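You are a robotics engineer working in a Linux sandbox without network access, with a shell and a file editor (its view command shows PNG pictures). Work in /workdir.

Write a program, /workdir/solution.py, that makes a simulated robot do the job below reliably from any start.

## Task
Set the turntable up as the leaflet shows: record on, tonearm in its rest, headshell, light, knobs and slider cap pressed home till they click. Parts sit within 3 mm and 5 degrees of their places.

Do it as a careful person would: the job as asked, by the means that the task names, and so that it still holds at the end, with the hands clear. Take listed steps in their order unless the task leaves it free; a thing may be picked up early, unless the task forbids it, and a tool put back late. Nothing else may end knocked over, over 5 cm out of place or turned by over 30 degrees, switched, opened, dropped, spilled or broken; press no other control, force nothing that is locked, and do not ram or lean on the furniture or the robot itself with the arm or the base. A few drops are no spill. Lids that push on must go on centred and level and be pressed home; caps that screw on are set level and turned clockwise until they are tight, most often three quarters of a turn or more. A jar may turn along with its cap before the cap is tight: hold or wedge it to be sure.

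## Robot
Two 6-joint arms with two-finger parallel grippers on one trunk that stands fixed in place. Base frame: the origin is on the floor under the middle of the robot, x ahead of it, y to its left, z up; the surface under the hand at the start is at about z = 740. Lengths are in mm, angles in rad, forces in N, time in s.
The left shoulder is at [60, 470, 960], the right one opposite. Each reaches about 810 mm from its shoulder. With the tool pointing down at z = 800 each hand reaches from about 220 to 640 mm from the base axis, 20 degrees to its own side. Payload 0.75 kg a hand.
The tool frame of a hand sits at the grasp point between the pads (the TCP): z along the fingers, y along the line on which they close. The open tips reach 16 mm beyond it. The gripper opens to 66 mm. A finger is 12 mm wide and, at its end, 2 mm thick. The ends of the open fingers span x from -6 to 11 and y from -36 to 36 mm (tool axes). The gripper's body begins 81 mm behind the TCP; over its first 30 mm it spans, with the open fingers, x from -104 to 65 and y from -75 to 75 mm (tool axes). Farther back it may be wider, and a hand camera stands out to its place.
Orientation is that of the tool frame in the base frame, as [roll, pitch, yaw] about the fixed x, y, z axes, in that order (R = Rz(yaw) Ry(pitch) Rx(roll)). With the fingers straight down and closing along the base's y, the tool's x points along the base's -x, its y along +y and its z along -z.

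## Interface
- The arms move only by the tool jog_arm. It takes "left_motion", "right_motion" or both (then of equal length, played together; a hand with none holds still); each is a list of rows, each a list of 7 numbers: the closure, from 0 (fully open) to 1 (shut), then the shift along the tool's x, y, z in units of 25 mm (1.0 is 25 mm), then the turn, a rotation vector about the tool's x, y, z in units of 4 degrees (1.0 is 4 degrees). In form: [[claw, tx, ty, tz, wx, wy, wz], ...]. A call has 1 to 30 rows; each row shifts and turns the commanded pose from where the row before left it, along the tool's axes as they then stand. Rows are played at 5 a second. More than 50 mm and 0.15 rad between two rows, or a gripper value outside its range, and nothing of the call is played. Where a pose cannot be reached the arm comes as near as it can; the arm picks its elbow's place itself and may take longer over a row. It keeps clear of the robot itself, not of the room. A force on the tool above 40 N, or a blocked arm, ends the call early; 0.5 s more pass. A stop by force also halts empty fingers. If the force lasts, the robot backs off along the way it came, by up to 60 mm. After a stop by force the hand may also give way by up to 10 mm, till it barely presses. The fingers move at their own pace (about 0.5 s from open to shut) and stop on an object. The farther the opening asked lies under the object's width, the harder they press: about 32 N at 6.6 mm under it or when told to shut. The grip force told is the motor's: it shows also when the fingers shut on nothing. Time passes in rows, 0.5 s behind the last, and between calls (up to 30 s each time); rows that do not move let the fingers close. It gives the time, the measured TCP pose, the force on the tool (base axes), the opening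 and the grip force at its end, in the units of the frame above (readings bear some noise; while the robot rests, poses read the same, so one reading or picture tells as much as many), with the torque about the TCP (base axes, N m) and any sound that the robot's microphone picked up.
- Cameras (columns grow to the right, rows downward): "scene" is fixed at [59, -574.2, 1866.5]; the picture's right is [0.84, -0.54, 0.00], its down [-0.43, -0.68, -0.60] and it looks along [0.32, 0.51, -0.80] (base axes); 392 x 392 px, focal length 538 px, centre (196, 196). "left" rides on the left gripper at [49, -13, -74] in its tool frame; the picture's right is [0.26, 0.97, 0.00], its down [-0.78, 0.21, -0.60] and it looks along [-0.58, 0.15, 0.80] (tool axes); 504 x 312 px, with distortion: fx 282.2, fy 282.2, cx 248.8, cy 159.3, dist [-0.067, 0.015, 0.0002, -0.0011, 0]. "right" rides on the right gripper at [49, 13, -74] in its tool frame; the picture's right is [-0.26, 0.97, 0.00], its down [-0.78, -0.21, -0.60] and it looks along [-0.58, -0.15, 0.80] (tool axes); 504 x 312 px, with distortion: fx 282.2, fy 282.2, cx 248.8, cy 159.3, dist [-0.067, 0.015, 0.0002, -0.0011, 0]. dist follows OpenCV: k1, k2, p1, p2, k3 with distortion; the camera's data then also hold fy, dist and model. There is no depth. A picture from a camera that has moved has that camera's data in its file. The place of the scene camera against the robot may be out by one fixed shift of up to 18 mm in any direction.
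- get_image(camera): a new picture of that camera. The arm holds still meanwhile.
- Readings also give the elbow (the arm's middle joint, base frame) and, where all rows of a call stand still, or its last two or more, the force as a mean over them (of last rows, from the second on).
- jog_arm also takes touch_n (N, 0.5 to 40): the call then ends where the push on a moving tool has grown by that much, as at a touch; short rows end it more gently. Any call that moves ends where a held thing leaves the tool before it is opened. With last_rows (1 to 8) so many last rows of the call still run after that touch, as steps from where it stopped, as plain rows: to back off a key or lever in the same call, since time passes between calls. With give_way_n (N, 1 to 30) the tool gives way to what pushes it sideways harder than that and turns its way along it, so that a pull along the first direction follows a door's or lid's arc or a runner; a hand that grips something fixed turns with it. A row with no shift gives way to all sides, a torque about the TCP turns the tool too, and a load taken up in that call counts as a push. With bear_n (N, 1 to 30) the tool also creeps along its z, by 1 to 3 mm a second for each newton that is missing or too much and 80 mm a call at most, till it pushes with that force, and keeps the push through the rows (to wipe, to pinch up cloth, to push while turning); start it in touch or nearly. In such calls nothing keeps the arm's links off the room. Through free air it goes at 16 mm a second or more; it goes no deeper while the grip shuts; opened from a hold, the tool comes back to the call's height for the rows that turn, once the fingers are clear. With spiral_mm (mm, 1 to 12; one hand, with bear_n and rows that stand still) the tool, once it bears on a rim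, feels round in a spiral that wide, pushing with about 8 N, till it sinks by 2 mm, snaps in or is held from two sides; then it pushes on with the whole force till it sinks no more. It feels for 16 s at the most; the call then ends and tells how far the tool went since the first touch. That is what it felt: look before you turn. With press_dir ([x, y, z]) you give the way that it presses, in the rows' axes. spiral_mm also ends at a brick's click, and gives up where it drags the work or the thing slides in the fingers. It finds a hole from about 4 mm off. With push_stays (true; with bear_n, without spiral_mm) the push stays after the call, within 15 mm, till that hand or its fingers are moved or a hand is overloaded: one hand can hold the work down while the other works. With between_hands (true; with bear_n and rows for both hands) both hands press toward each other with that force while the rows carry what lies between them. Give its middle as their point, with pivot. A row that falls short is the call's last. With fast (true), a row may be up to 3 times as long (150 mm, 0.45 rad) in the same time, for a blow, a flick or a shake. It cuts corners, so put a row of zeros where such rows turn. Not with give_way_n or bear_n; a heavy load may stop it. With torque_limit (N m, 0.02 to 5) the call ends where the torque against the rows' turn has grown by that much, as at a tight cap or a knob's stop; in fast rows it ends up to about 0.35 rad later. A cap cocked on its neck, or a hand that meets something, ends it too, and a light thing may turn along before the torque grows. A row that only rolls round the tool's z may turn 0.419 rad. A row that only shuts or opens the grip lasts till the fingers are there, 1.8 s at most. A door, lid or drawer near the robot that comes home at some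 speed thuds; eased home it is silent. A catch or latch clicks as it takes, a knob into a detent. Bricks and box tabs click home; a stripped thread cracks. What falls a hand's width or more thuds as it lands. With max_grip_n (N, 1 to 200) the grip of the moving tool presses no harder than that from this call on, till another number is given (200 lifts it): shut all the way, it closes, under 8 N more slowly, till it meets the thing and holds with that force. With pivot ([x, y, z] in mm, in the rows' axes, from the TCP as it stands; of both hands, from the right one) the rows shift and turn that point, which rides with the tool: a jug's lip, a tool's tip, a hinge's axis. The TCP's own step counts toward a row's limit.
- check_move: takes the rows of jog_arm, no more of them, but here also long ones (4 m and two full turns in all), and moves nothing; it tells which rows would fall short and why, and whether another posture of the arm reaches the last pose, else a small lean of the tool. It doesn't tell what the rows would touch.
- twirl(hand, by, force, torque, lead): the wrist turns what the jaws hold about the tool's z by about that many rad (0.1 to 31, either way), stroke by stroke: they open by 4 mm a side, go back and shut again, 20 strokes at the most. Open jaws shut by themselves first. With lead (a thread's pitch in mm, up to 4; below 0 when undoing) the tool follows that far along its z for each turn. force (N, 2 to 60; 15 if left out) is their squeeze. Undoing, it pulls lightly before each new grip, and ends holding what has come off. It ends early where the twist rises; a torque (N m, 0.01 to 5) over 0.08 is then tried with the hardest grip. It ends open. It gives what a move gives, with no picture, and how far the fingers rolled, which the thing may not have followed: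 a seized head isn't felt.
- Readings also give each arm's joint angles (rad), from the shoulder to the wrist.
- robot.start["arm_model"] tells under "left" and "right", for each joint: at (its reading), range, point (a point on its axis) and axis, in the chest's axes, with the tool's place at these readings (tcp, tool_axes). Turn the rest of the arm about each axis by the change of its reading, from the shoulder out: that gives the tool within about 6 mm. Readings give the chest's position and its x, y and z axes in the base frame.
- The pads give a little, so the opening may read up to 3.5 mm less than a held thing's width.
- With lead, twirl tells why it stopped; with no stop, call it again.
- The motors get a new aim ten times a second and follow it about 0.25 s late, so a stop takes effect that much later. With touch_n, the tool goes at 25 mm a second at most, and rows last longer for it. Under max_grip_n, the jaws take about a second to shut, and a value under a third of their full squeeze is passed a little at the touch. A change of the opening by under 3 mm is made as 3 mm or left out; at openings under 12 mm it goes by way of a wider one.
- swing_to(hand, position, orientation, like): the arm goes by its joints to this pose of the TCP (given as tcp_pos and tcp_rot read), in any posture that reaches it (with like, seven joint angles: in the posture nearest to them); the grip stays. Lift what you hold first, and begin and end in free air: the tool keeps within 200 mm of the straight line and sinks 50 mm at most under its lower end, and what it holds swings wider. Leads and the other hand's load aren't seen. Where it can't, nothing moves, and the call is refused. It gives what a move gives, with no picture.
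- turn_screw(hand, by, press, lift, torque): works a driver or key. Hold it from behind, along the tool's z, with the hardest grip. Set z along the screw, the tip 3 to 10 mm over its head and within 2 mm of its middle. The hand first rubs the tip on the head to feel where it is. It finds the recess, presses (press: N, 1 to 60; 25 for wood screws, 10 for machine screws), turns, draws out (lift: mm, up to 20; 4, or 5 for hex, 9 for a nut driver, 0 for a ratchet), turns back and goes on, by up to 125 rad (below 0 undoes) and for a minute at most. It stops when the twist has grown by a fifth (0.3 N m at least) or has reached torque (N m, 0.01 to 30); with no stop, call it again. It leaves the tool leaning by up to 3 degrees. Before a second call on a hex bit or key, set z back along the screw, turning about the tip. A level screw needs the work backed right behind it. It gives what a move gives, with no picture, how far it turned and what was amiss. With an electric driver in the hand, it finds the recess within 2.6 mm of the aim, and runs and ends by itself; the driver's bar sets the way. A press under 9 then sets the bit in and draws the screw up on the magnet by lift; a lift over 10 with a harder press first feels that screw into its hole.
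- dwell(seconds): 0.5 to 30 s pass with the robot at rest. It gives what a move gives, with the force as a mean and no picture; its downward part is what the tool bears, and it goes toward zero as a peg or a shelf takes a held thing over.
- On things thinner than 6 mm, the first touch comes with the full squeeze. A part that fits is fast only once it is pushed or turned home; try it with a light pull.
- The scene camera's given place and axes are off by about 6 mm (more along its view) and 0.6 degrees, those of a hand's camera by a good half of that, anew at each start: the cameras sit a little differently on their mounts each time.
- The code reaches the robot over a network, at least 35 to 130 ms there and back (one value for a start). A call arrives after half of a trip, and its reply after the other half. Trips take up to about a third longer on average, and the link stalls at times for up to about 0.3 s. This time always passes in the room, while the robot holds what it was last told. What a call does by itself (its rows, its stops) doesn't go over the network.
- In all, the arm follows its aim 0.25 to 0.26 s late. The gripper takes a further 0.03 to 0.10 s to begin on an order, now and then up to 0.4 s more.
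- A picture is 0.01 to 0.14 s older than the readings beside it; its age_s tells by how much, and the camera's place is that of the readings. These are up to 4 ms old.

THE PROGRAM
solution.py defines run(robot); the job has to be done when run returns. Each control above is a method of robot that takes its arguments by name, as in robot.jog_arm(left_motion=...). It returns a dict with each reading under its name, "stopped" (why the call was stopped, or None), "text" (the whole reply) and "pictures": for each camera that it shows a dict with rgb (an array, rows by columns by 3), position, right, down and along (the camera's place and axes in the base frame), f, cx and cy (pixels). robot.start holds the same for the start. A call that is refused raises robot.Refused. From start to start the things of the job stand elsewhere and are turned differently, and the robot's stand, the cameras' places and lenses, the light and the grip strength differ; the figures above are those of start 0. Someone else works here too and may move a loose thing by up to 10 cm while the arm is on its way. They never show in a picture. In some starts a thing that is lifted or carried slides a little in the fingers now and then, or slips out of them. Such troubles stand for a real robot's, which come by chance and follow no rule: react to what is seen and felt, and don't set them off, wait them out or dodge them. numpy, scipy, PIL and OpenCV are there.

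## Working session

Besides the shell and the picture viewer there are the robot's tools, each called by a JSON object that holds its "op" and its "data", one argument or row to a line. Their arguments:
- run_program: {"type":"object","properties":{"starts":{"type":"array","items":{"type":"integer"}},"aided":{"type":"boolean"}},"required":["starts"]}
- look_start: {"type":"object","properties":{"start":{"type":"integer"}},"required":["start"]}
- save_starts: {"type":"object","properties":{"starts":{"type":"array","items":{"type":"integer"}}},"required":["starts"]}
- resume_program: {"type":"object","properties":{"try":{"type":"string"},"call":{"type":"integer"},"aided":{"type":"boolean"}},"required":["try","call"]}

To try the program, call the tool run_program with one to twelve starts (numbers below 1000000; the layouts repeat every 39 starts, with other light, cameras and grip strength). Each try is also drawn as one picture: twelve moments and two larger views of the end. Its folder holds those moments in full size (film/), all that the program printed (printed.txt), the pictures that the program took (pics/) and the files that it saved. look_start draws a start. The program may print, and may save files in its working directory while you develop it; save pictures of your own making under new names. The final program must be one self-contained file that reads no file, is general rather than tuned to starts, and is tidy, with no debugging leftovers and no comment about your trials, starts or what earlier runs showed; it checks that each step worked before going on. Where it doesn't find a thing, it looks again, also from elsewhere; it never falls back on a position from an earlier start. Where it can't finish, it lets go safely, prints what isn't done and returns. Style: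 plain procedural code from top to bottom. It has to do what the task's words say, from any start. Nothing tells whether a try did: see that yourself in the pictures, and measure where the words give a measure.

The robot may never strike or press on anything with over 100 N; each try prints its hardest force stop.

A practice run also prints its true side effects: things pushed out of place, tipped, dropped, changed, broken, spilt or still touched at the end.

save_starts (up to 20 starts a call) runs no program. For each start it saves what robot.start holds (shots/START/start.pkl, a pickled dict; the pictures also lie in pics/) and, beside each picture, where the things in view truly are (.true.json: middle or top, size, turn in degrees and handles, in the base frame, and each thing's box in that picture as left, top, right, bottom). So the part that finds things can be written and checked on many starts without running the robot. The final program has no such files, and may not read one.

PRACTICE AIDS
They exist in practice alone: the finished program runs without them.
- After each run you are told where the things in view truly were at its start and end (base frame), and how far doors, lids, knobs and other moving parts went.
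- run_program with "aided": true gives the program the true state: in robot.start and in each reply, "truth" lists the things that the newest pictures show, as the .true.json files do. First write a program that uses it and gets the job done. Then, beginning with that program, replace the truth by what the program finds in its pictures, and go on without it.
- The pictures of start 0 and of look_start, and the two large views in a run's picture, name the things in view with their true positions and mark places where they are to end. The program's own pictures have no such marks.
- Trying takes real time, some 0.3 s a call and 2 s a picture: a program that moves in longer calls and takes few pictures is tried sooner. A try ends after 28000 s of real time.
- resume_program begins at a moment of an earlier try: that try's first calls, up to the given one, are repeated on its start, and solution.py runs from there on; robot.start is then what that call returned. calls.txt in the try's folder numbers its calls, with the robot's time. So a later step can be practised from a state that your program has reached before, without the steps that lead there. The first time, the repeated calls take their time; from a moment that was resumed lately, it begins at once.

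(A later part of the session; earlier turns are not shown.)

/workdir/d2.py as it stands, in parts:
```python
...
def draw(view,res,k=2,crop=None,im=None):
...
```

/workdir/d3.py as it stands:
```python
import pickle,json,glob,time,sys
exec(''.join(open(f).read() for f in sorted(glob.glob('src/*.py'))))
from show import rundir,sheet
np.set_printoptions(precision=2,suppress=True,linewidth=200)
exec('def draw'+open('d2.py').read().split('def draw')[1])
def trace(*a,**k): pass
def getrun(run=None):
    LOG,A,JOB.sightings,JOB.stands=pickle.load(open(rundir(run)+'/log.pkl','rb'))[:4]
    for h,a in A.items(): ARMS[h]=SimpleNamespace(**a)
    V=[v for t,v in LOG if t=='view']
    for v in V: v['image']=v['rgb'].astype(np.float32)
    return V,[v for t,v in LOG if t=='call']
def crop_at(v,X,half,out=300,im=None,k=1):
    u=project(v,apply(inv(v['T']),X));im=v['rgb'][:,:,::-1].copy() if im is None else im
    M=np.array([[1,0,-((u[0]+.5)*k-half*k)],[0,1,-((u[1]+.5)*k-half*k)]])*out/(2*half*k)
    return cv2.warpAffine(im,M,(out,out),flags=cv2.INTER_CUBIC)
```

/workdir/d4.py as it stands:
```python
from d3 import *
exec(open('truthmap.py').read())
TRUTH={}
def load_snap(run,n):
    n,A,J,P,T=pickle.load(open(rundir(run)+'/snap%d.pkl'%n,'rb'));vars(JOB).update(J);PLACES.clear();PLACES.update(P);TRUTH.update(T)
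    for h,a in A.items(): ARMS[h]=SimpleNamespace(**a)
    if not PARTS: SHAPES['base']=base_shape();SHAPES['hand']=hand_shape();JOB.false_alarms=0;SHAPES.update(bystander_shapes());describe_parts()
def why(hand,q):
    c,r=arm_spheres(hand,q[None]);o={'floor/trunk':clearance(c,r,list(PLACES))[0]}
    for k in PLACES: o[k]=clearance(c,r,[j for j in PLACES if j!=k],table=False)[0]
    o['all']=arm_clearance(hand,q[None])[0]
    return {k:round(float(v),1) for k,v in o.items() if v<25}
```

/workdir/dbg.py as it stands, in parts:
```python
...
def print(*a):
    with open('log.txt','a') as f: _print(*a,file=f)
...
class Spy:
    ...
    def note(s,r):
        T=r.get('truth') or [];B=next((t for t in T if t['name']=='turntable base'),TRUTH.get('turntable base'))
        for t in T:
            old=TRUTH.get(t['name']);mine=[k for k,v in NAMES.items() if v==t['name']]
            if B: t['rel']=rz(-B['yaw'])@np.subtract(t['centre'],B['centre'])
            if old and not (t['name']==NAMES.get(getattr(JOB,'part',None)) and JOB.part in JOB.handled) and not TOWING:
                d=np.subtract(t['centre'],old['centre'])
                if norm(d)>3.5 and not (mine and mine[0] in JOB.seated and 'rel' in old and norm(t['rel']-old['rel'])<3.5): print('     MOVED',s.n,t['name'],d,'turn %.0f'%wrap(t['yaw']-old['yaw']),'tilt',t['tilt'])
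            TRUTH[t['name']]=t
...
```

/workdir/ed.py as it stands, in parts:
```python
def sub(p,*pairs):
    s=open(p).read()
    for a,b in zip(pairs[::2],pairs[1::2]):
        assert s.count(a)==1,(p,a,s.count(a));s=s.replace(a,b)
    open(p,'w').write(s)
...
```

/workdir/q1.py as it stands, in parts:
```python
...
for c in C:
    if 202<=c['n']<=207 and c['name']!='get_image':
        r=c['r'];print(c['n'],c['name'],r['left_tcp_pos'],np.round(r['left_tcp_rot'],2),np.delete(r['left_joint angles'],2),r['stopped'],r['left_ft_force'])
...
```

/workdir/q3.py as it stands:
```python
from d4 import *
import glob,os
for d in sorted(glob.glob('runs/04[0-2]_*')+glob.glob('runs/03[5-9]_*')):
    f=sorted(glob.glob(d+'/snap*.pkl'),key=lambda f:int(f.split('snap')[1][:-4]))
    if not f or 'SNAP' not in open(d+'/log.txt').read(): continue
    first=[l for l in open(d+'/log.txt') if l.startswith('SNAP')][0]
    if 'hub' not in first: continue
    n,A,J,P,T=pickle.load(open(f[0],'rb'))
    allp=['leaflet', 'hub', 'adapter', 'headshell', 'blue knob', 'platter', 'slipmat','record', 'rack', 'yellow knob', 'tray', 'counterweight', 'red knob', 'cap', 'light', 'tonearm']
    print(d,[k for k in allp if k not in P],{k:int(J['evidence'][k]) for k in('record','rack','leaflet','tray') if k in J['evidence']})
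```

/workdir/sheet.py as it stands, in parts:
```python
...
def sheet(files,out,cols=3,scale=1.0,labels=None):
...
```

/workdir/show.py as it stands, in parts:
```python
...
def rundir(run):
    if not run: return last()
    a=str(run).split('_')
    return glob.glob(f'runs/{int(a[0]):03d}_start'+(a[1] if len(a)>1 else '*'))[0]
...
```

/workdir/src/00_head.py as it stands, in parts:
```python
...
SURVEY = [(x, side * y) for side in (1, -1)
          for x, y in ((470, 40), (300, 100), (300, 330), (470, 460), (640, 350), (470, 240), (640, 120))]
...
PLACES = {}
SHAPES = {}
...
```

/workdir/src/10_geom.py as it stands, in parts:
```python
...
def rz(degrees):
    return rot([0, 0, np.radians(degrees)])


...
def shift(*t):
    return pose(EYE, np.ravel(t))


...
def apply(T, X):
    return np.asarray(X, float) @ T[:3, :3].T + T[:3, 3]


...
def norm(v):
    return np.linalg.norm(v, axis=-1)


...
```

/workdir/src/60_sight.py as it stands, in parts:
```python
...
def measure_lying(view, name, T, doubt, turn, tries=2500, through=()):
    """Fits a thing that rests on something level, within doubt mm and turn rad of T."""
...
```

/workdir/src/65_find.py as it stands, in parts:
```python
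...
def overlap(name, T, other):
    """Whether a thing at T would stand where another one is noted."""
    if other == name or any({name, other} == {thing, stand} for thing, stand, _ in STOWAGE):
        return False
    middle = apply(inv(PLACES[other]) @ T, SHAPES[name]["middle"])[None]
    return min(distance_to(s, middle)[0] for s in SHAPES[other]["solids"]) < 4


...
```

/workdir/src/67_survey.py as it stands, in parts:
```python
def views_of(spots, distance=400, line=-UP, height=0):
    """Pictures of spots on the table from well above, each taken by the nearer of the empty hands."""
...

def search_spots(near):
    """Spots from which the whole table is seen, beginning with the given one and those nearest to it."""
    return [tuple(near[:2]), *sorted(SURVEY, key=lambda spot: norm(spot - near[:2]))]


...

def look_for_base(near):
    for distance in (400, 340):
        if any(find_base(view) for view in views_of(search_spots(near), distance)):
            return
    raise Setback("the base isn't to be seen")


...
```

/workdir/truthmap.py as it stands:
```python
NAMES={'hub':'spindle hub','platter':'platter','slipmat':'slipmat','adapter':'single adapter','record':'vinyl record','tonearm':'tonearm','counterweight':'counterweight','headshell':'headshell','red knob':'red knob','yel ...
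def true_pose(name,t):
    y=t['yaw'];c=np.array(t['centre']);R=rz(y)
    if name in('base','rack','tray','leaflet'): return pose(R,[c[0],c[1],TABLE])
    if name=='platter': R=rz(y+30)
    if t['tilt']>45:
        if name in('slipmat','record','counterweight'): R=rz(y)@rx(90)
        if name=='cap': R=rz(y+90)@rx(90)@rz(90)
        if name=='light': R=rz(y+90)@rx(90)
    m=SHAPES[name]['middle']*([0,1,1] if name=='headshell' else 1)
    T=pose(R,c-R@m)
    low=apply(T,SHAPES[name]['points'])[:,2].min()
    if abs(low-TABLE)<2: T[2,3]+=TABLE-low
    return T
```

```bash
cd /workdir && sed -i "s/    n,A,J,P,T=pickle.load(open(f\[0\],'rb'))/&\n    if 'evidence' not in J: continue/" q3.py && python q3.py; cat src/25_base.py | sed -n 30,75p
```

```text
runs/038_start40 [] {'record': 104, 'rack': 98, 'leaflet': 61, 'tray': 56}
runs/038_start42 ['leaflet'] {'record': 30, 'rack': 100, 'tray': 70}
runs/038_start44 [] {'record': 84, 'rack': 77, 'leaflet': 37, 'tray': 70}
runs/038_start47 [] {'record': 61, 'rack': 97, 'leaflet': 54, 'tray': 68}
runs/038_start48 [] {'record': 43, 'rack': 100, 'leaflet': 46, 'tray': 73}
runs/038_start51 [] {'record': 88, 'rack': 66, 'leaflet': 66, 'tray': 82}
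runs/038_start52 [] {'record': 115, 'rack': 103, 'leaflet': 41, 'tray': 68}
runs/038_start54 [] {'record': 22, 'rack': 96, 'leaflet': 49, 'tray': 76}
runs/039_start102 [] {'record': 150, 'rack': 95, 'leaflet': 45, 'tray': 65}
runs/039_start103 [] {'record': 120, 'rack': 73, 'leaflet': 39, 'tray': 70}
runs/039_start104 [] {'record': 114, 'rack': 93, 'leaflet': 54, 'tray': 67}
runs/039_start105 [] {'record': 59, 'rack': 79, 'leaflet': 28, 'tray': 59}
runs/039_start108 [] {'record': 126, 'rack': 55, 'leaflet': 50, 'tray': 70}
runs/039_start113 [] {'record': 30, 'rack': 77, 'leaflet': 46, 'tray': 73}
runs/039_start78 [] {'record': 84, 'rack': 92, 'leaflet': 55, 'tray': 65}
runs/039_start83 [] {'record': 86, 'rack': 83, 'leaflet': 37, 'tray': 68}
runs/039_start88 [] {'record': 22, 'rack': 100, 'leaflet': 28, 'tray': 70}
runs/039_start89 [] {'record': 117, 'rack': 77, 'leaflet': 52, 'tray': 78}
runs/039_start92 [] {'record': 96, 'rack': 95, 'leaflet': 52, 'tray': 72}
runs/039_start97 [] {'record': 31, 'rack': 77, 'leaflet': 40, 'tray': 70}
runs/040_start136 [] {'record': 87, 'rack': 81, 'leaflet': 53, 'tray': 78}
runs/040_start143 [] {'record': 129, 'rack': 92, 'leaflet': 34, 'tray': 70}
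runs/041_start117 [] {'record': 27, 'rack': 83, 'leaflet': 45, 'tray': 76}
runs/041_start122 [] {'record': 93, 'rack': 69, 'leaflet': 46, 'tray': 71}
runs/041_start127 ['slipmat', 'record', 'rack'] {'leaflet': 28, 'tray': 59}
runs/041_start128 [] {'record': 100, 'rack': 81, 'leaflet': 49, 'tray': 68}
runs/041_start131 [] {'record': 21, 'rack': 85, 'leaflet': 52, 'tray': 72}
runs/041_start138 [] {'record': 88, 'rack': 85, 'leaflet': 49, 'tray': 61}
runs/041_start141 [] {'record': 122, 'rack': 86, 'leaflet': 34, 'tray': 67}
runs/041_start142 [] {'record': 124, 'rack': 76, 'leaflet': 65, 'tray': 77}
runs/041_start144 [] {'record': 117, 'rack': 77, 'leaflet': 47, 'tray': 70}
runs/041_start147 [] {'record': 128, 'rack': 68, 'leaflet': 50, 'tray': 72}
runs/041_start152 [] {'record': 16, 'rack': 85, 'leaflet': 45, 'tray': 70}
runs/041_start182 [] {'record': 96, 'rack': 94, 'leaflet': 55, 'tray': 69}
runs/042_start127 ['record'] {'rack': 55, 'leaflet': 27, 'tray': 58}
runs/042_start131 [] {'record': 39, 'rack': 83, 'leaflet': 52, 'tray': 71}
runs/042_start138 [] {'record': 86, 'rack': 85, 'leaflet': 49, 'tray': 61}
runs/042_start141 [] {'record': 115, 'rack': 89, 'leaflet': 46, 'tray': 65}
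runs/042_start142 [] {'record': 130, 'rack': 77, 'leaflet': 64, 'tray': 79}
runs/042_start152 [] {'record': 106, 'rack': 81, 'leaflet': 46, 'tray': 63}
runs/042_start200 [] {'record': 97, 'rack': 101, 'leaflet': 35, 'tray': 67}
runs/042_start201 [] {'record': 75, 'rack': 92, 'leaflet': 60, 'tray': 66}
runs/042_start202 [] {'record': 55, 'rack': 85, 'leaflet': 33, 'tray': 76}
runs/042_start203 [] {'record': 106, 'rack': 95, 'leaflet': 40, 'tray': 66}
runs/042_start204 [] {'record': 110, 'rack': 63, 'leaflet': 53, 'tray': 64}
runs/042_start205 [] {'record': 111, 'rack': 87, 'leaflet': 55, 'tray': 69}
    for z, side in product((16, 12, 8, 3, -3, -10, -18, -27, -36, -45), (-1, 1)):
        back = (16 - z) / 61
        for x, y in product((-2.1 - 20 * back, 2.9 - 5 * back, 7.9 + 10 * back), (8 * back, 1.7 + 25 * back)):
            spheres.append((x, side * (width / 2 + y), z, 0.3 + 4 * back))
    spheres += [(x, side * (width / 2 + 17), z, 17) for x, z, side in product((-12, 14), (-56, -74), (-1, 1))]
    spheres += [(x, y, -97, 21) for x, y in product((-8, 8), range(-60, 61, 20))]
    spheres += [(x, y, -112, 29) for x, y in product((-45, -66, -87), (-6, 6))]
    spheres += [(*ARMS[hand].camera[:2, 3], -90, 22), (28, 0, -102, 22)]
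    spheres += [(0, 0, z, 38) for z in (-130, -165, -200)]
    return np.array(spheres, float)


def base_shape():
    body = block((-160, -110, 0), (160, 110, DECK), "dark", fillet=6.3, weight=0.5)
    pieces = [only_edges(body, lambda x, y, z: z > 12)]
    for colour, spot in KNOB_SPOTS.items():
        T = shift(*spot, DECK)
        pieces += [printed_circle(15.5, 0, colour, T), printed_circle(11.9, 0, colour, T, hole=True),
                   rod(2.95, 2, 14.5, "any", T, (0, 0.6), 0.5)]
    T = shift(*PIVOT, DECK)
    pieces += [rod(17, 0, 11.8, "dark", T, (0, 0.7), 0.5), rod(3.95, 11.8, 26.7, "any", T, (0, 0.8), 0.5)]
    T = shift(*SOCKET, DECK)
    pieces += [rod(8.95, 0, 12.2, "any", T, (0, 0.5)), printed_circle(3.3, 12.2, "light", T, hole=True, weight=0.5)]
    T = shift(*POST, DECK)
    pieces += [printed_circle(12, 1.9, "light", T), rod(4.9, 1.9, 17.8, "gold", T, (0, 0.8))]
    T = shift(*REST, DECK)
    pieces += [block((-7.8, -3.9, 0), (7.8, 3.9, 26.6), "dark", weight=0.5, T=T)]
    pieces += [block((x, -3.9, 26.6), (x + 3.2, 3.9, 33.6), "dark", weight=0.5, T=T) for x in (-7.8, 4.6)]
    T = shift(*TAB, DECK)
    pieces += [block((-3.9, -0.95, 0), (3.9, 0.95, 11.7), "any", weight=0.5, T=T),
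               printed_box(20, 2, 0, "dark", T, weight=0.5)]
    return shape(pieces)


def bystander_shapes():
    """The things that stay where they are."""
    rack = [block((-70, -55, 0), (70, 55, 8), "wood")]
    rack += [block((-70, y - 3, 8), (70, y + 3, 40), "wood") for y in (-35, -23, 23, 35)]
    tray = [block((-30, -55, 0), (30, 55, 16), "wood"), printed_circle(3.5, 16, "dark", shift(0, 30, 0))]
    tray += [block((x, -37, 16), (x + 5.7, -15, 19.5), "any", weight=0.5) for x in (-15.7, 10)]
    leaflet = [block((-210, 0, 0), (210, 3, 302), "light", T=shift(0, -98, 3) @ pose(rx(-29))),
               block((-190, 20, 0), (190, 96, 190), "any", weight=0)]
    unseen = [block((150, -600, 0), (900, 600, 190), "any"), block((590, -400, 0), (900, 400, 270), "any")]
    return {"unseen": shape(unseen), "rack": shape(rack), "tray": shape(tray, "wood", 1), "leaflet": shape(leaflet)}
```

```bash
cd /workdir && cat > q2.py <<'E'
from d4 import *
import sys
run=sys.argv[1]
V,C=getrun(run)
import glob
n=sorted(int(f.split('snap')[1][:-4]) for f in glob.glob(rundir(run)+'/snap*.pkl'))[0]
load_snap(run,n)
ims=[]
R=PLACES['rack'];print(R)
for v in V:
    if v['n']<=n and v['i']>=14:
        for y in(-28,30):
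            T=R@shift(0,y,0)@SHAPES['record']['rests'][0]
            f=measure_lying(v,'record',T,5,0.04,750)
            if f.count>5: print(v['i'],y,'%.2f %d %.1f'%(f.support,f.count,f.evidence),f.T[:3,3])
            if f.count>5 and apply(R,(0,y,0))[0]>R[0,3]: ims.append(draw(v,f.fit,2))
sheet(ims[:6],'v/a.png',2,0.65)
E
python q2.py 42_127
```

```text
[[  0.01  -1.     0.02 575.98]
 [  1.     0.01  -0.   376.03]
 [  0.     0.02   1.   739.74]
 [  0.     0.     0.     1.  ]]
16 -28 1.00 15 9.0 [607.7  377.34 834.55]
16 30 0.38 82 -1.7 [541.86 373.96 835.56]
17 -28 0.61 172 36.3 [608.51 377.35 834.7 ]
17 30 0.47 147 9.8 [550.28 371.67 835.57]
18 30 0.72 58 18.5 [548.81 380.11 835.87]
19 -28 0.37 126 -3.3 [610.93 369.86 834.44]
19 30 1.00 26 15.6 [549.08 375.76 835.73]
```

View /workdir/v/a.png

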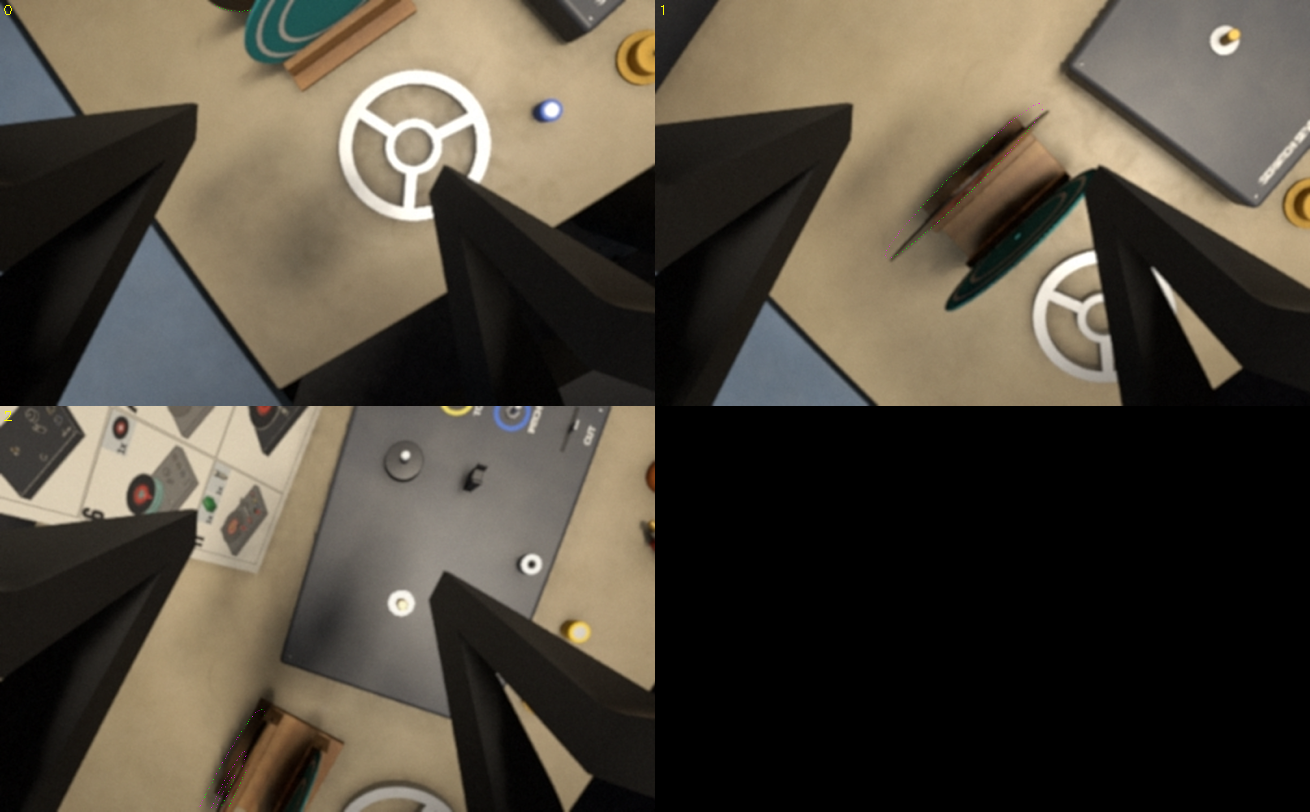

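```bash
cd /workdir && cat src/70_plan.py; for s in 141 152 204 205 142 131; do echo == $s; grep -E "PLAN|towed|room" runs/042_start$s/log.txt | cut -c1-130 | grep -B1 -A1 towed;  grep -B1 "over name headshell" runs/042_start$s/log.txt | head -1; done
```

```text
# ---------------------------------------------------------------- choosing hands and holds
# A stop is a pose of a part, with all the stances in which a hand can hold it there.
# A leg takes the part from one stop to another in one hand and with one hold.

def off_seat(name, T, base):
    """How far the middle of a part at T is from its place, in the base's frame."""
    return apply(inv(base) @ T, SHAPES[name]["middle"]) - apply(PARTS[name].seat, SHAPES[name]["middle"])


def seat_poses(name):
    """Poses in which a part may be brought to its seat. A disc comes in a little aslant and is let go above it."""
    part, seat = PARTS[name], PLACES["base"] @ PARTS[name].seat
    if name in DISCS:
        return np.array([seat @ pose(rz(turn)) @ shift(0, 0, 10) @ pose(ry(-slant)) @ flip
                         for turn in range(0, 360, 5) for slant in (3, 6) for flip in part.turns[[0, 36]]])
    if name == "platter":
        return np.array([seat @ pose(rz(turn)) @ T for turn in range(0, 120, 10) for T in part.turns])
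    return seat @ part.turns


def lying_poses(name):
    """The like poses of a loose part, with its foot on the table if it is about there."""
    height = apply(PLACES[name], SHAPES[name]["points"])[:, 2].min() - TABLE
    return moved(PLACES[name], -height * UP * (abs(height) < 4)) @ PARTS[name].turns


def askew_tools(name, tools):
    """Tool poses that meet a part a little askew, so that it turns as the fingers shut, and what they cost."""
    tips, found = tools @ shift(TIP - [0, 0, 5]), [(tools, 0.0)]
    for angle in (-13, -7, 7, 13):
        found.append((tips @ pose(rx(angle)) @ shift([0, 0, 5] - TIP), 2 + abs(angle) / 3 + 20 * (name in DISCS)))
    for angle in (-36, -24, -12, 12, 24, 36) if name in ("light", "cap") else ():
        turned_tips = tips.copy()
        turned_tips[..., :3, :3] = rz(angle) @ tips[..., :3, :3]
        found.append((turned_tips @ shift([0, 0, 5] - TIP), 2 + abs(angle) / 6))
    return found


def make_stop(name, holds, poses, leave, seat=False, askew=False):
    """The reachable stances for a part in any of the poses, from which it can be taken away by the shift leave."""
    exact, found = poses[None] @ holds[:, None], []
    for tools, price in askew_tools(name, exact) if askew else [(exact, 0.0)]:
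        wrist = tools[..., 2, 3] - 97 * tools[..., 2, 2] - 60 * np.abs(tools[..., 2, 1])
        hold, turn = np.nonzero((tools[..., 2, 2] < 0.1) & (wrist > TABLE + 10) & (seat | (np.abs(tools[..., 2, 1]) < 0.3)))
        tools = tools[hold, turn]
        extra = price + (np.arccos(np.clip(-tools[:, 2, 2], -1, 1)) / 0.9) ** 2
        extra += 100 * (name == "light" and price > 0) * (np.abs(holds[hold, 2, 1]) > 0.9)
        extra += (name not in DISCS) * (1 if seat else 30) * exact[hold, turn, 2, 1] ** 2
        extra += 12 * (seat and PARTS[name].host == "tonearm") * (tools[:, :3, 0] @ unit(leave) < 0.3)
        extra += sum(2.0 * ((tools[:, :3, :3] * R).sum((1, 2)) > 2.93) for R in JOB.failed_turns)
        for (h, hand), side in product(enumerate(ARMS), (1, -1)):
            q = np.array([rough_joints(hand, T, side) for T in (tools, tools @ shift(0, 0, -STANDOFF), shift(leave) @ tools)])
            room = joint_room(hand, q).min(0) - (np.ptp(q, axis=0).max(1) > 0.8)
            bend = (q[..., 2] * JOINT_SIGNS[hand][2]).min(0)
            cost = extra + 2 * np.exp(-np.maximum(room, 0) / 0.12) + 3 * np.exp((0.35 - bend) / 0.3) + 0.25 * np.abs(q[0, :, 3])
            k = np.flatnonzero(room > 0.02)
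            found.append((h * len(holds) + hold[k], cost[k], tools[k], poses[turn[k]], np.linalg.inv(holds)[hold[k]], q[1, k], q[2, k], np.full(len(k), price > 0)))
    stop = dict(zip(("way", "cost", "tool", "pose", "hold", "back", "away", "askew"), map(np.concatenate, zip(*found))))
    return SimpleNamespace(**stop, opening=np.zeros(len(stop["way"])), leave=leave, seat=seat)


def check_stance(name, stop, k, hand, width):
    """Settles how far the fingers open in a stance, and adds to its cost for passing close to other things."""
    T, options = stop.tool[k], []
    path = np.array([T @ shift(0, 0, -back) for back in (0, 10, 24, STANDOFF)] + [moved(T, stop.leave)])
    forearm = clearance(forearm_centres(link_frames(hand, stop.back[k][None])), FOREARM_RADIUS)[0]
    skew = np.abs(np.sin(np.arccos(np.abs(T[:3, 1] @ stop.pose[k][:3, :3]).max().clip(0, 1)))) * stop.askew[k]
    for play_room, price in ((16, 0), (8, 0.5 if stop.seat else 1.5)):
        opening = min(FULL_OPENING, width + play_room + 30 * skew)
        gap = min(hand_clearance(hand, path, opening, [name]).min(), forearm)
        options.append((price + 3 * np.exp(-gap / 2) + 8 * max(0.3 - gap, 0) if gap > -1.2 else np.inf, opening))
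        if options[0][0] < 1.2:
            break
    price, stop.opening[k] = min(options)
    stop.cost[k] += price


def table_room(points, skip):
    """For each set of points just above the table, the least gap to the table's edge and to the things on it."""
    edges = ConvexHull(JOB.bare_table).equations
    return np.minimum(clearance(points, 8, skip, table=False),
                      -(points[..., :2] @ edges[:, :2].T + edges[:, 2]).max((1, 2)))


def free_spots(name, footprint):
    """A few spots spread over the table round which the points of a part's footprint are free."""
    footprint = footprint[np.unique(np.round(footprint[:, :2] / 10), axis=0, return_index=True)[1]] * [1, 1, 0]
    grid = np.array(list(product(range(235, 580, 15), range(-345, 346, 15), [TABLE])), float)
    gaps, spots = table_room(grid[:, None] + footprint + 12 * UP, [name]), []
    for aim in STAGING_AIMS:
        k = np.argmin(norm(grid[:, :2] - aim) - 5 * gaps + 1000 * (gaps < 5))
        if gaps[k] >= 5 and all(norm(grid[k] - other) > 50 for other in spots):
            spots.append(grid[k])
    return spots


def staging_poses(name):
    """Poses in which a part can be set down, to be taken anew."""
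    form = SHAPES[name]
    for rest in () if name in DISCS else form["rests"]:
        centred = moved(rest, -(rest[:3, :3] @ form["middle"]) * [1, 1, 0])
        for turn in range(0, 360, 360 if form["order"] > 6 and abs(rest[2, 2]) > 0.9 else 30):
            T = pose(rz(turn)) @ centred
            yield from (moved(T, spot) for spot in free_spots(name, apply(T, form["points"])))


def best_route(name, stops, widths, prices, held=None):
    """The cheapest chain of legs from the first stop to the second, by way of the others."""
    def cheapest(stop):
        costs = np.full(2 * len(widths), np.inf)
        np.minimum.at(costs, stop.way, stop.cost)
        return costs + np.tile(prices, 2) / 2

    costs = np.array([cheapest(stop) for stop in stops])
    if held:
        costs[0] = np.where(np.arange(costs.shape[1]) == held, 0, np.inf)
    while True:
        to_go, routes = np.full(len(stops), np.inf), [[] for _ in stops]
        to_go[1] = 0
        for _ in range(3):
            onward = (costs + to_go[:, None])[1:]
            ends, total = onward.argmin(0) + 1, costs + onward.min(0) + LEG_COST
            routes = [[(a, ends[w], w)] + routes[ends[w]] if total[a, w] < to_go[a] else routes[a]
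                      for a, w in enumerate(total.argmin(1))]
            to_go = np.minimum(to_go, total.min(1))
        legs, settled = [], True
        for a, b, way in routes[0]:
            hand, hold = list(ARMS)[way // len(widths)], way % len(widths)
            ends = []
            for i in (a, b)[bool(held) and a == 0:]:
                stop = stops[i]
                k = np.argmin(np.where(stop.way == way, stop.cost, np.inf))
                if not stop.opening[k]:
                    check_stance(name, stop, k, hand, widths[hold])
                    costs[i], settled = cheapest(stop), False
                ends.append(SimpleNamespace(**{key: getattr(stop, key)[k] for key in STANCE_KEYS}, leave=stop.leave, seat=stop.seat))
            legs.append(SimpleNamespace(hand=hand, width=widths[hold], start=ends[0], end=ends[-1]))
        if settled:
            return to_go[0], legs


def plan_legs(name):
    """The cost and the legs of bringing a part to its seat, from where it lies or from the hand that has it."""
    part, hand, lift = PARTS[name], holder(name), UP * (42 if name in DISCS else 22)
    holds, widths, prices, held = part.holds, part.widths, part.costs, None
    if hand:
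        holds, widths, prices = np.r_[holds, [inv(ARMS[hand].hold)]], np.r_[widths, ARMS[hand].width + 2], np.r_[prices, 0]
        held = (list(ARMS).index(hand) + 1) * len(holds) - 1
    out_of_seat = PLACES["base"][:3, :3] @ part.way * -(part.engaged + part.hover)
    seat = make_stop(name, holds, seat_poses(name), out_of_seat, seat=True)
    seat.cost[seat.way == held] += 100 * bool(hand and ARMS[hand].mishaps > 1)
    start = np.zeros((0, 4, 4)) if hand else lying_poses(name)
    leave = out_of_seat if not hand and norm(off_seat(name, PLACES[name], PLACES["base"])) < part.engaged else lift
    stops = [make_stop(name, holds, start, leave), seat]
    cost, legs = best_route(name, stops, widths, prices, held)
    if cost > 2 * LEG_COST + 3:
        stops[0] = make_stop(name, holds, start, leave, askew=True)
        stops += [make_stop(name, holds, T @ part.turns, lift) for T in staging_poses(name)]
        for stop in stops[2:] if hand else ():
            stop.cost[(stop.way % len(holds) == len(holds) - 1) & (stop.way != held)] = np.inf
        cost, legs = best_route(name, stops, widths, prices, held)
    trace("plan", name=name, cost=cost, legs=legs)
    return cost, legs


def riders(thing):
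    """The parts that go along when the base or the rack is slid."""
    return list(JOB.seated) if thing == "base" else [name for name in DISCS if name in PLACES.keys() - JOB.seated]


def note_slid(thing, T):
    step = T @ inv(PLACES[thing])
    for name in [thing, *riders(thing)]:
        PLACES[name] = step @ PLACES[name]


def plan_towing(thing, goal):
    """The best leg for sliding the base, held by a bare post, or the rack, held by a pair of rails. May be None."""
    now, holds = PLACES[thing], []
    way = (goal - now)[:3, 3]
    along = unit(way) @ now[:3, :3]
    for x, y in product((-60, 60), (-29, 29)) if thing == "rack" else ():
        holds += grips((x, y, 33), EYE[1], -UP, 18, 6, np.arange(-75, 76, 7.5))
    for name, (spot, width) in BARE_POSTS.items() if thing == "base" else ():
        for turn in range(0, 360, 15) if name not in JOB.seated else ():
            price = norm(np.cross((*spot, 0), along)) / 20 + 2 - 2 * abs(rz(turn)[0] @ along)
            holds += grips((*spot, DECK + 8), rz(turn)[0], -UP, width, 4, np.arange(-60, 61, 10), [1], price)
    if not holds:
        return None
    tools, widths, prices = map(np.array, zip(*holds))
    stop = make_stop(thing, tools, now[None], way)
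    stop.leave = np.zeros(3)
    for k, hand in enumerate(ARMS):
        lever = np.cross(stop.tool[:, :3, 3] - SHOULDERS[hand], unit(way))[:, 2] * (thing == "base")
        stop.cost += np.where(stop.way // len(tools) == k, np.inf if ARMS[hand].held else (lever / 250) ** 4, 0)
    return next(iter(best_route(None, [stop, stop], widths, prices)[1]), None)


def towing_goals(name):
    """Groups of places, the best first, to which the rack or the base may be slid and still be about where it was."""
    if name in riders("rack") and "rack" in PLACES and "rack" not in JOB.towed:
        rack = PLACES["rack"]
        toward = unit((SHOULDERS[nearer_first(rack[:3, 3])[0]] - rack[:3, 3]) * [1, 1, 0])
        for turn, size in product((20, -20, 10, -10), (28, 14)):
            yield "rack", [moved(rack @ pose(rz(turn)), toward * size)]
    for turn in range(0, 360, 45):
        ways = [rz(turn) @ (size, 0, 0) - JOB.towed.get("base", 0) for size in (40, 28)]
        yield "base", [moved(PLACES["base"], way) for way in ways if 15 < norm(way) < 65]


def plan_room(name, cost):
    """A small move of the rack or the base that makes a part much easier to fit: thing, goal and leg, or None."""
    best, least = None, cost - 6
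    for thing, goals in towing_goals(name):
        now, (x, y, _) = PLACES[thing], SHAPES[thing]["points"].max(0)
        footprint = list(product(np.linspace(-x, x, 25), np.linspace(-y, y, 19), [12]))
        goal = next((T for T in goals if table_room(apply(T, footprint)[None], [thing, *riders(thing)])[0] > 0), None)
        if goal is not None and (not best or best[0] == thing):
            note_slid(thing, goal)
            cost = plan_legs(name)[0]
            note_slid(thing, now)
            leg = plan_towing(thing, goal) if cost < least else None
            if leg and cost + leg.start.cost / 2 < least:
                best, least = (thing, goal, leg), cost + leg.start.cost / 2
    return best


== 141
 245  423 PLAN record inf 
 266  458 towed thing rack wanted [-26.1 10.0 0.0] way [-25.8 11.9 1.0] turn 20.6
 266  458 PLAN record 4.4 L40/84(cam above)
--
 557  912 PLAN cap inf 
 595  988 towed thing base wanted [-28.5 28.1 0.0] way [-23.0 16.2 0.0] turn -9.0
 595  988 PLAN cap 11.6 R*53/37(cam above)
 701 1166 headshell v116 support 0.57 count 77 surprise 1.5
== 152
 196  307 PLAN record 6.8 L40/84(cam above)
 219  347 towed thing rack wanted [-27.6 4.8 0.0] way [-27.1 5.4 -1.8] turn -19.9
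 219  347 PLAN record 4.2 L30/84(cam above)
--
 298  500 PLAN counterweight 6.7 R30/56(cam above)
 331  553 towed thing base wanted [0.7 -40.1 0.0] way [0.9 -27.2 0.0] turn 8.6
 331  553 PLAN counterweight inf 
--
 331  553 PLAN counterweight inf 
 355  601 towed thing base wanted [-29.0 -0.4 0.0] way [-14.8 -5.8 0.0] turn -5.3
 355  601 PLAN counterweight 6.6 R37/53(cam above)
--
 618  993 PLAN cap 10.9 R45/45(cam below)+R23/67(cam below)
 661 1064 towed thing base wanted [33.8 53.0 -0.0] way [26.5 37.8 0.0] turn -10.4
 661 1064 PLAN cap 11.0 R52/52(cam below)+R23/67(cam below)
 768 1243 headshell v122 support 0.76 count 86 surprise 0.7
== 204
 640 1038 headshell v119 support 0.57 count 87 surprise 1.4
== 205
 281  465 PLAN counterweight inf 
 315  537 towed thing base wanted [-28.4 -28.0 0.0] way [-24.5 -23.3 0.0] turn 3.3
 315  537 PLAN counterweight 6.0 R37/53(cam above)
 663 1148 headshell v111 support 0.85 count 114 surprise 1.0
== 142
 149  224 PLAN slipmat inf 
 176  287 towed thing base wanted [39.9 -0.0 0.0] way [21.4 -5.7 0.0] turn -7.5
 176  287 PLAN slipmat 3.2 L0/84(cam above)
 711 1171 headshell v119 support 0.94 count 68 surprise 1.6
== 131
 768 1317 headshell v122 support 0.96 count 71 surprise 2.3
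```

```bash
cd /workdir && cat > q4.py <<'E'
from d4 import *
run=sys.argv[1];a,b=int(sys.argv[2]),int(sys.argv[3])
V,C=getrun(run)
for c in C:
    if a<=c['n']<=b and c['name']!='get_image':
        r=c['r'];T={t['name']:t for t in r.get('truth') or []}
        B=T.get('turntable base');w=T.get('counterweight');t=T.get('tonearm')
        rows=[len(v) for k,v in c['args'].items() if k.endswith('motion')]
        if B and w: print(c['n'],c['name'],rows,'%.1f'%r['clock'],B['centre'],B['yaw'],B['tilt'],'cw',rz(-B['yaw'])@np.subtract(w['centre'],B['centre']),w['tilt'],w['yaw'], t and (t['yaw'],t['tilt']))
        else: print(c['n'],c['name'],rows,list(T))
E
python q4.py 42_141 563 590; python q4.py 42_152 625 645
```

```text
564 jog_arm [7] 947.0 [524.0, -41.0, 780.0] -90.0 0 cw [58. 78. 36.] 90 -90.0 (-90.0, 90)
565 jog_arm [7] 949.0 [524.0, -41.0, 780.0] -90.0 0 cw [58. 78. 36.] 90 -90.0 (-90.0, 90)
566 jog_arm [3] 950.4 [524.0, -41.0, 780.0] -90.0 0 cw [58. 78. 36.] 90 -90.0 (-90.0, 90)
567 jog_arm [4] 951.7 [523.0, -40.0, 780.0] -91.0 0 cw [57.63 79.02 36.  ] 90 -91.0 (-91.0, 90)
568 jog_arm [4] 953.1 [521.0, -39.0, 780.0] -91.0 0 cw [57.63 79.02 36.  ] 90 -91.0 (-91.0, 90)
569 jog_arm [4] 954.5 [520.0, -38.0, 780.0] -92.0 0 cw [57.24 80.05 36.  ] 90 -91.0 (-91.0, 90)
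570 jog_arm [4] 955.9 [518.0, -37.0, 780.0] -92.0 0 cw [58.24 80.08 36.  ] 90 -92.0 (-92.0, 90)
571 jog_arm [4] 957.2 [517.0, -35.0, 780.0] -93.0 0 cw [57.94 79.14 36.  ] 90 -93.0 (-93.0, 90)
572 jog_arm [4] 958.6 [515.0, -34.0, 780.0] -94.0 0 cw [57.55 80.21 36.  ] 90 -93.0 (-93.0, 90)
573 jog_arm [4] 960.0 [513.0, -33.0, 780.0] -94.0 0 cw [58.54 80.28 36.  ] 90 -94.0 (-94.0, 90)
574 jog_arm [4] 961.4 [512.0, -32.0, 780.0] -95.0 0 cw [57.13 81.29 36.  ] 90 -94.0 (-94.0, 90)
575 jog_arm [4] 962.7 [510.0, -31.0, 780.0] -96.0 0 cw [56.7  82.38 36.  ] 90 -95.0 (-95.0, 90)
576 jog_arm [4] 964.1 [509.0, -30.0, 780.0] -96.0 0 cw [57.8  81.49 36.  ] 90 -96.0 (-96.0, 90)
577 jog_arm [4] 965.5 [508.0, -29.0, 780.0] -97.0 0 cw [57.36 82.61 36.  ] 90 -96.0 (-96.0, 90)
578 jog_arm [4] 966.9 [507.0, -28.0, 780.0] -97.0 0 cw [58.35 82.73 36.  ] 90 -96.0 (-96.0, 90)
579 jog_arm [4] 968.3 [505.0, -27.0, 780.0] -98.0 0 cw [57.04 82.74 36.  ] 90 -97.0 (-97.0, 90)
580 jog_arm [4] 969.6 [502.0, -25.0, 780.0] -98.0 0 cw [58.03 82.88 36.  ] 90 -98.0 (-98.0, 90)
581 jog_arm [4] 971.0 [501.0, -24.0, 780.0] -99.0 0 cw [57.72 83.05 36.  ] 90 -98.0 (-98.0, 90)
582 jog_arm [7] 973.0 [501.0, -24.0, 780.0] -99.0 0 cw [57.72 83.05 36.  ] 90 -98.0 (-98.0, 90)
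583 jog_arm [3] 974.4 [501.0, -24.0, 780.0] -99.0 0 cw [57.72 83.05 36.  ] 90 -98.0 (-98.0, 90)
584 jog_arm [10] 977.0 [501.0, -24.0, 780.0] -99.0 0 cw [57.72 83.05 36.  ] 90 -98.0 (-98.0, 90)
585 swing_to [] 979.1 [501.0, -24.0, 780.0] -99.0 0 cw [57.72 83.05 36.  ] 90 -98.0 (-98.0, 90)
586 jog_arm [3] 980.3 [501.0, -24.0, 780.0] -99.0 0 cw [57.72 83.05 36.  ] 90 -98.0 (-98.0, 90)
588 swing_to [] 981.6 [501.0, -24.0, 780.0] -99.0 0 cw [57.72 83.05 36.  ] 90 -98.0 (-98.0, 90)
589 jog_arm [3] 982.8 [501.0, -24.0, 780.0] -99.0 0 cw [57.72 83.05 36.  ] 90 -98.0 (-98.0, 90)
625 jog_arm [7] 1019.3 [546.0, 22.0, 780.0] -88.0 0 cw [57.72 77.03 36.  ] 90 -87.0 (-87.0, 90)
626 jog_arm [3] 1020.5 [546.0, 22.0, 780.0] -88.0 0 cw [57.72 77.03 36.  ] 90 -87.0 (-87.0, 90)
627 jog_arm [3] 1021.8 [546.0, 22.0, 780.0] -87.0 0 cw [59.06 76.01 36.  ] 90 -87.0 (-87.0, 90)
628 jog_arm [4] 1023.2 [546.0, 22.0, 780.0] -88.0 0 cw [57.72 77.03 36.  ] 90 -87.0 (-87.0, 90)
629 jog_arm [4] 1024.5 [547.0, 23.0, 780.0] -88.0 0 cw [57.72 77.03 36.  ] 90 -88.0 (-88.0, 90)
630 jog_arm [4] 1025.9 [548.0, 24.0, 780.0] -88.0 0 cw [57.69 76.03 36.  ] 90 -88.0 (-88.0, 90)
631 jog_arm [4] 1027.3 [549.0, 27.0, 780.0] -89.0 0 cw [57.35 77.01 36.  ] 90 -89.0 (-89.0, 90)
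632 jog_arm [4] 1028.6 [551.0, 30.0, 780.0] -90.0 0 cw [58. 76. 36.] 90 -90.0 (-90.0, 90)
633 jog_arm [4] 1030.0 [553.0, 33.0, 780.0] -91.0 0 cw [57.68 76.02 36.  ] 90 -91.0 (-91.0, 90)
634 jog_arm [4] 1031.3 [556.0, 38.0, 780.0] -92.0 0 cw [58.38 76.08 36.  ] 90 -92.0 (-92.0, 90)
635 jog_arm [4] 1032.7 [559.0, 42.0, 780.0] -93.0 0 cw [59.15 75.2  36.  ] 90 -93.0 (-93.0, 90)
636 jog_arm [4] 1034.1 [561.0, 45.0, 780.0] -95.0 0 cw [56.57 76.22 36.  ] 90 -94.0 (-94.0, 90)
637 jog_arm [4] 1035.4 [563.0, 48.0, 780.0] -95.0 0 cw [57.66 75.31 36.  ] 90 -95.0 (-95.0, 90)
638 jog_arm [4] 1036.8 [565.0, 52.0, 780.0] -96.0 0 cw [58.43 75.52 36.  ] 90 -96.0 (-96.0, 90)
639 jog_arm [4] 1038.2 [568.0, 55.0, 780.0] -97.0 0 cw [57.22 75.54 36.  ] 90 -96.0 (-96.0, 90)
640 jog_arm [4] 1039.5 [571.0, 58.0, 780.0] -97.0 0 cw [57.46 73.55 36.  ] 90 -97.0 (-97.0, 90)
641 jog_arm [4] 1040.9 [572.0, 61.0, 780.0] -98.0 0 cw [58.15 74.82 36.  ] 90 -97.0 (-97.0, 90)
642 jog_arm [7] 1043.0 [572.0, 61.0, 780.0] -98.0 0 cw [58.15 74.82 36.  ] 90 -97.0 (-97.0, 90)
643 jog_arm [3] 1044.4 [572.0, 61.0, 780.0] -98.0 0 cw [58.15 74.82 36.  ] 90 -97.0 (-97.0, 90)
644 jog_arm [11] 1047.2 [572.0, 61.0, 780.0] -98.0 0 cw [58.15 74.82 36.  ] 90 -97.0 (-97.0, 90)
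645 swing_to [] 1049.4 [572.0, 61.0, 780.0] -98.0 0 cw [58.15 74.82 36.  ] 90 -97.0 (-97.0, 90)
```

```bash
cd /workdir && cp -r src src_bak42 && cat ed.py && cat > e1.py <<'E'
from ed import *
sub('src/65_find.py','''    if other == name or any(''','''    if other in (name, "unseen") or any(''')
sub('src/65_find.py','''def search_spots(near):
    """Spots from which the whole table is seen, beginning with the given one and those nearest to it."""
    return [tuple(near[:2]), *sorted(SURVEY, key=lambda spot: norm(spot - near[:2]))]
''','''def search_spots(near):
    """Spots from which the whole table is seen, beginning with those nearest to the given point."""
    return sorted(SURVEY, key=lambda spot: norm(spot - near[:2]))
''')
sub('src/67_survey.py' if 'def look_for_base' in open('src/67_survey.py').read() else 'src/65_find.py','views_of(search_spots(near), distance)):','views_of([near[:2], *search_spots(near)], distance)):')
E
grep -n "def search_spots\|def look_for\|def overlap\|def get_bearings\|def views_of" src/*.py
```

```text
def sub(p,*pairs):
    s=open(p).read()
    for a,b in zip(pairs[::2],pairs[1::2]):
        assert s.count(a)==1,(p,a,s.count(a));s=s.replace(a,b)
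    open(p,'w').write(s)
def cut(p,a,b,new):
    s=open(p).read();i=s.index(a);j=s.index(b,i+1) if b else len(s)
    open(p,'w').write(s[:i]+new+s[j:])
src/65_find.py:98:def overlap(name, T, other):
src/67_survey.py:1:def views_of(spots, distance=400, line=-UP, height=0):
src/67_survey.py:10:def search_spots(near):
src/67_survey.py:29:def look_for_base(near):
src/67_survey.py:36:def look_for(name, near):
src/67_survey.py:65:def get_bearings():
```

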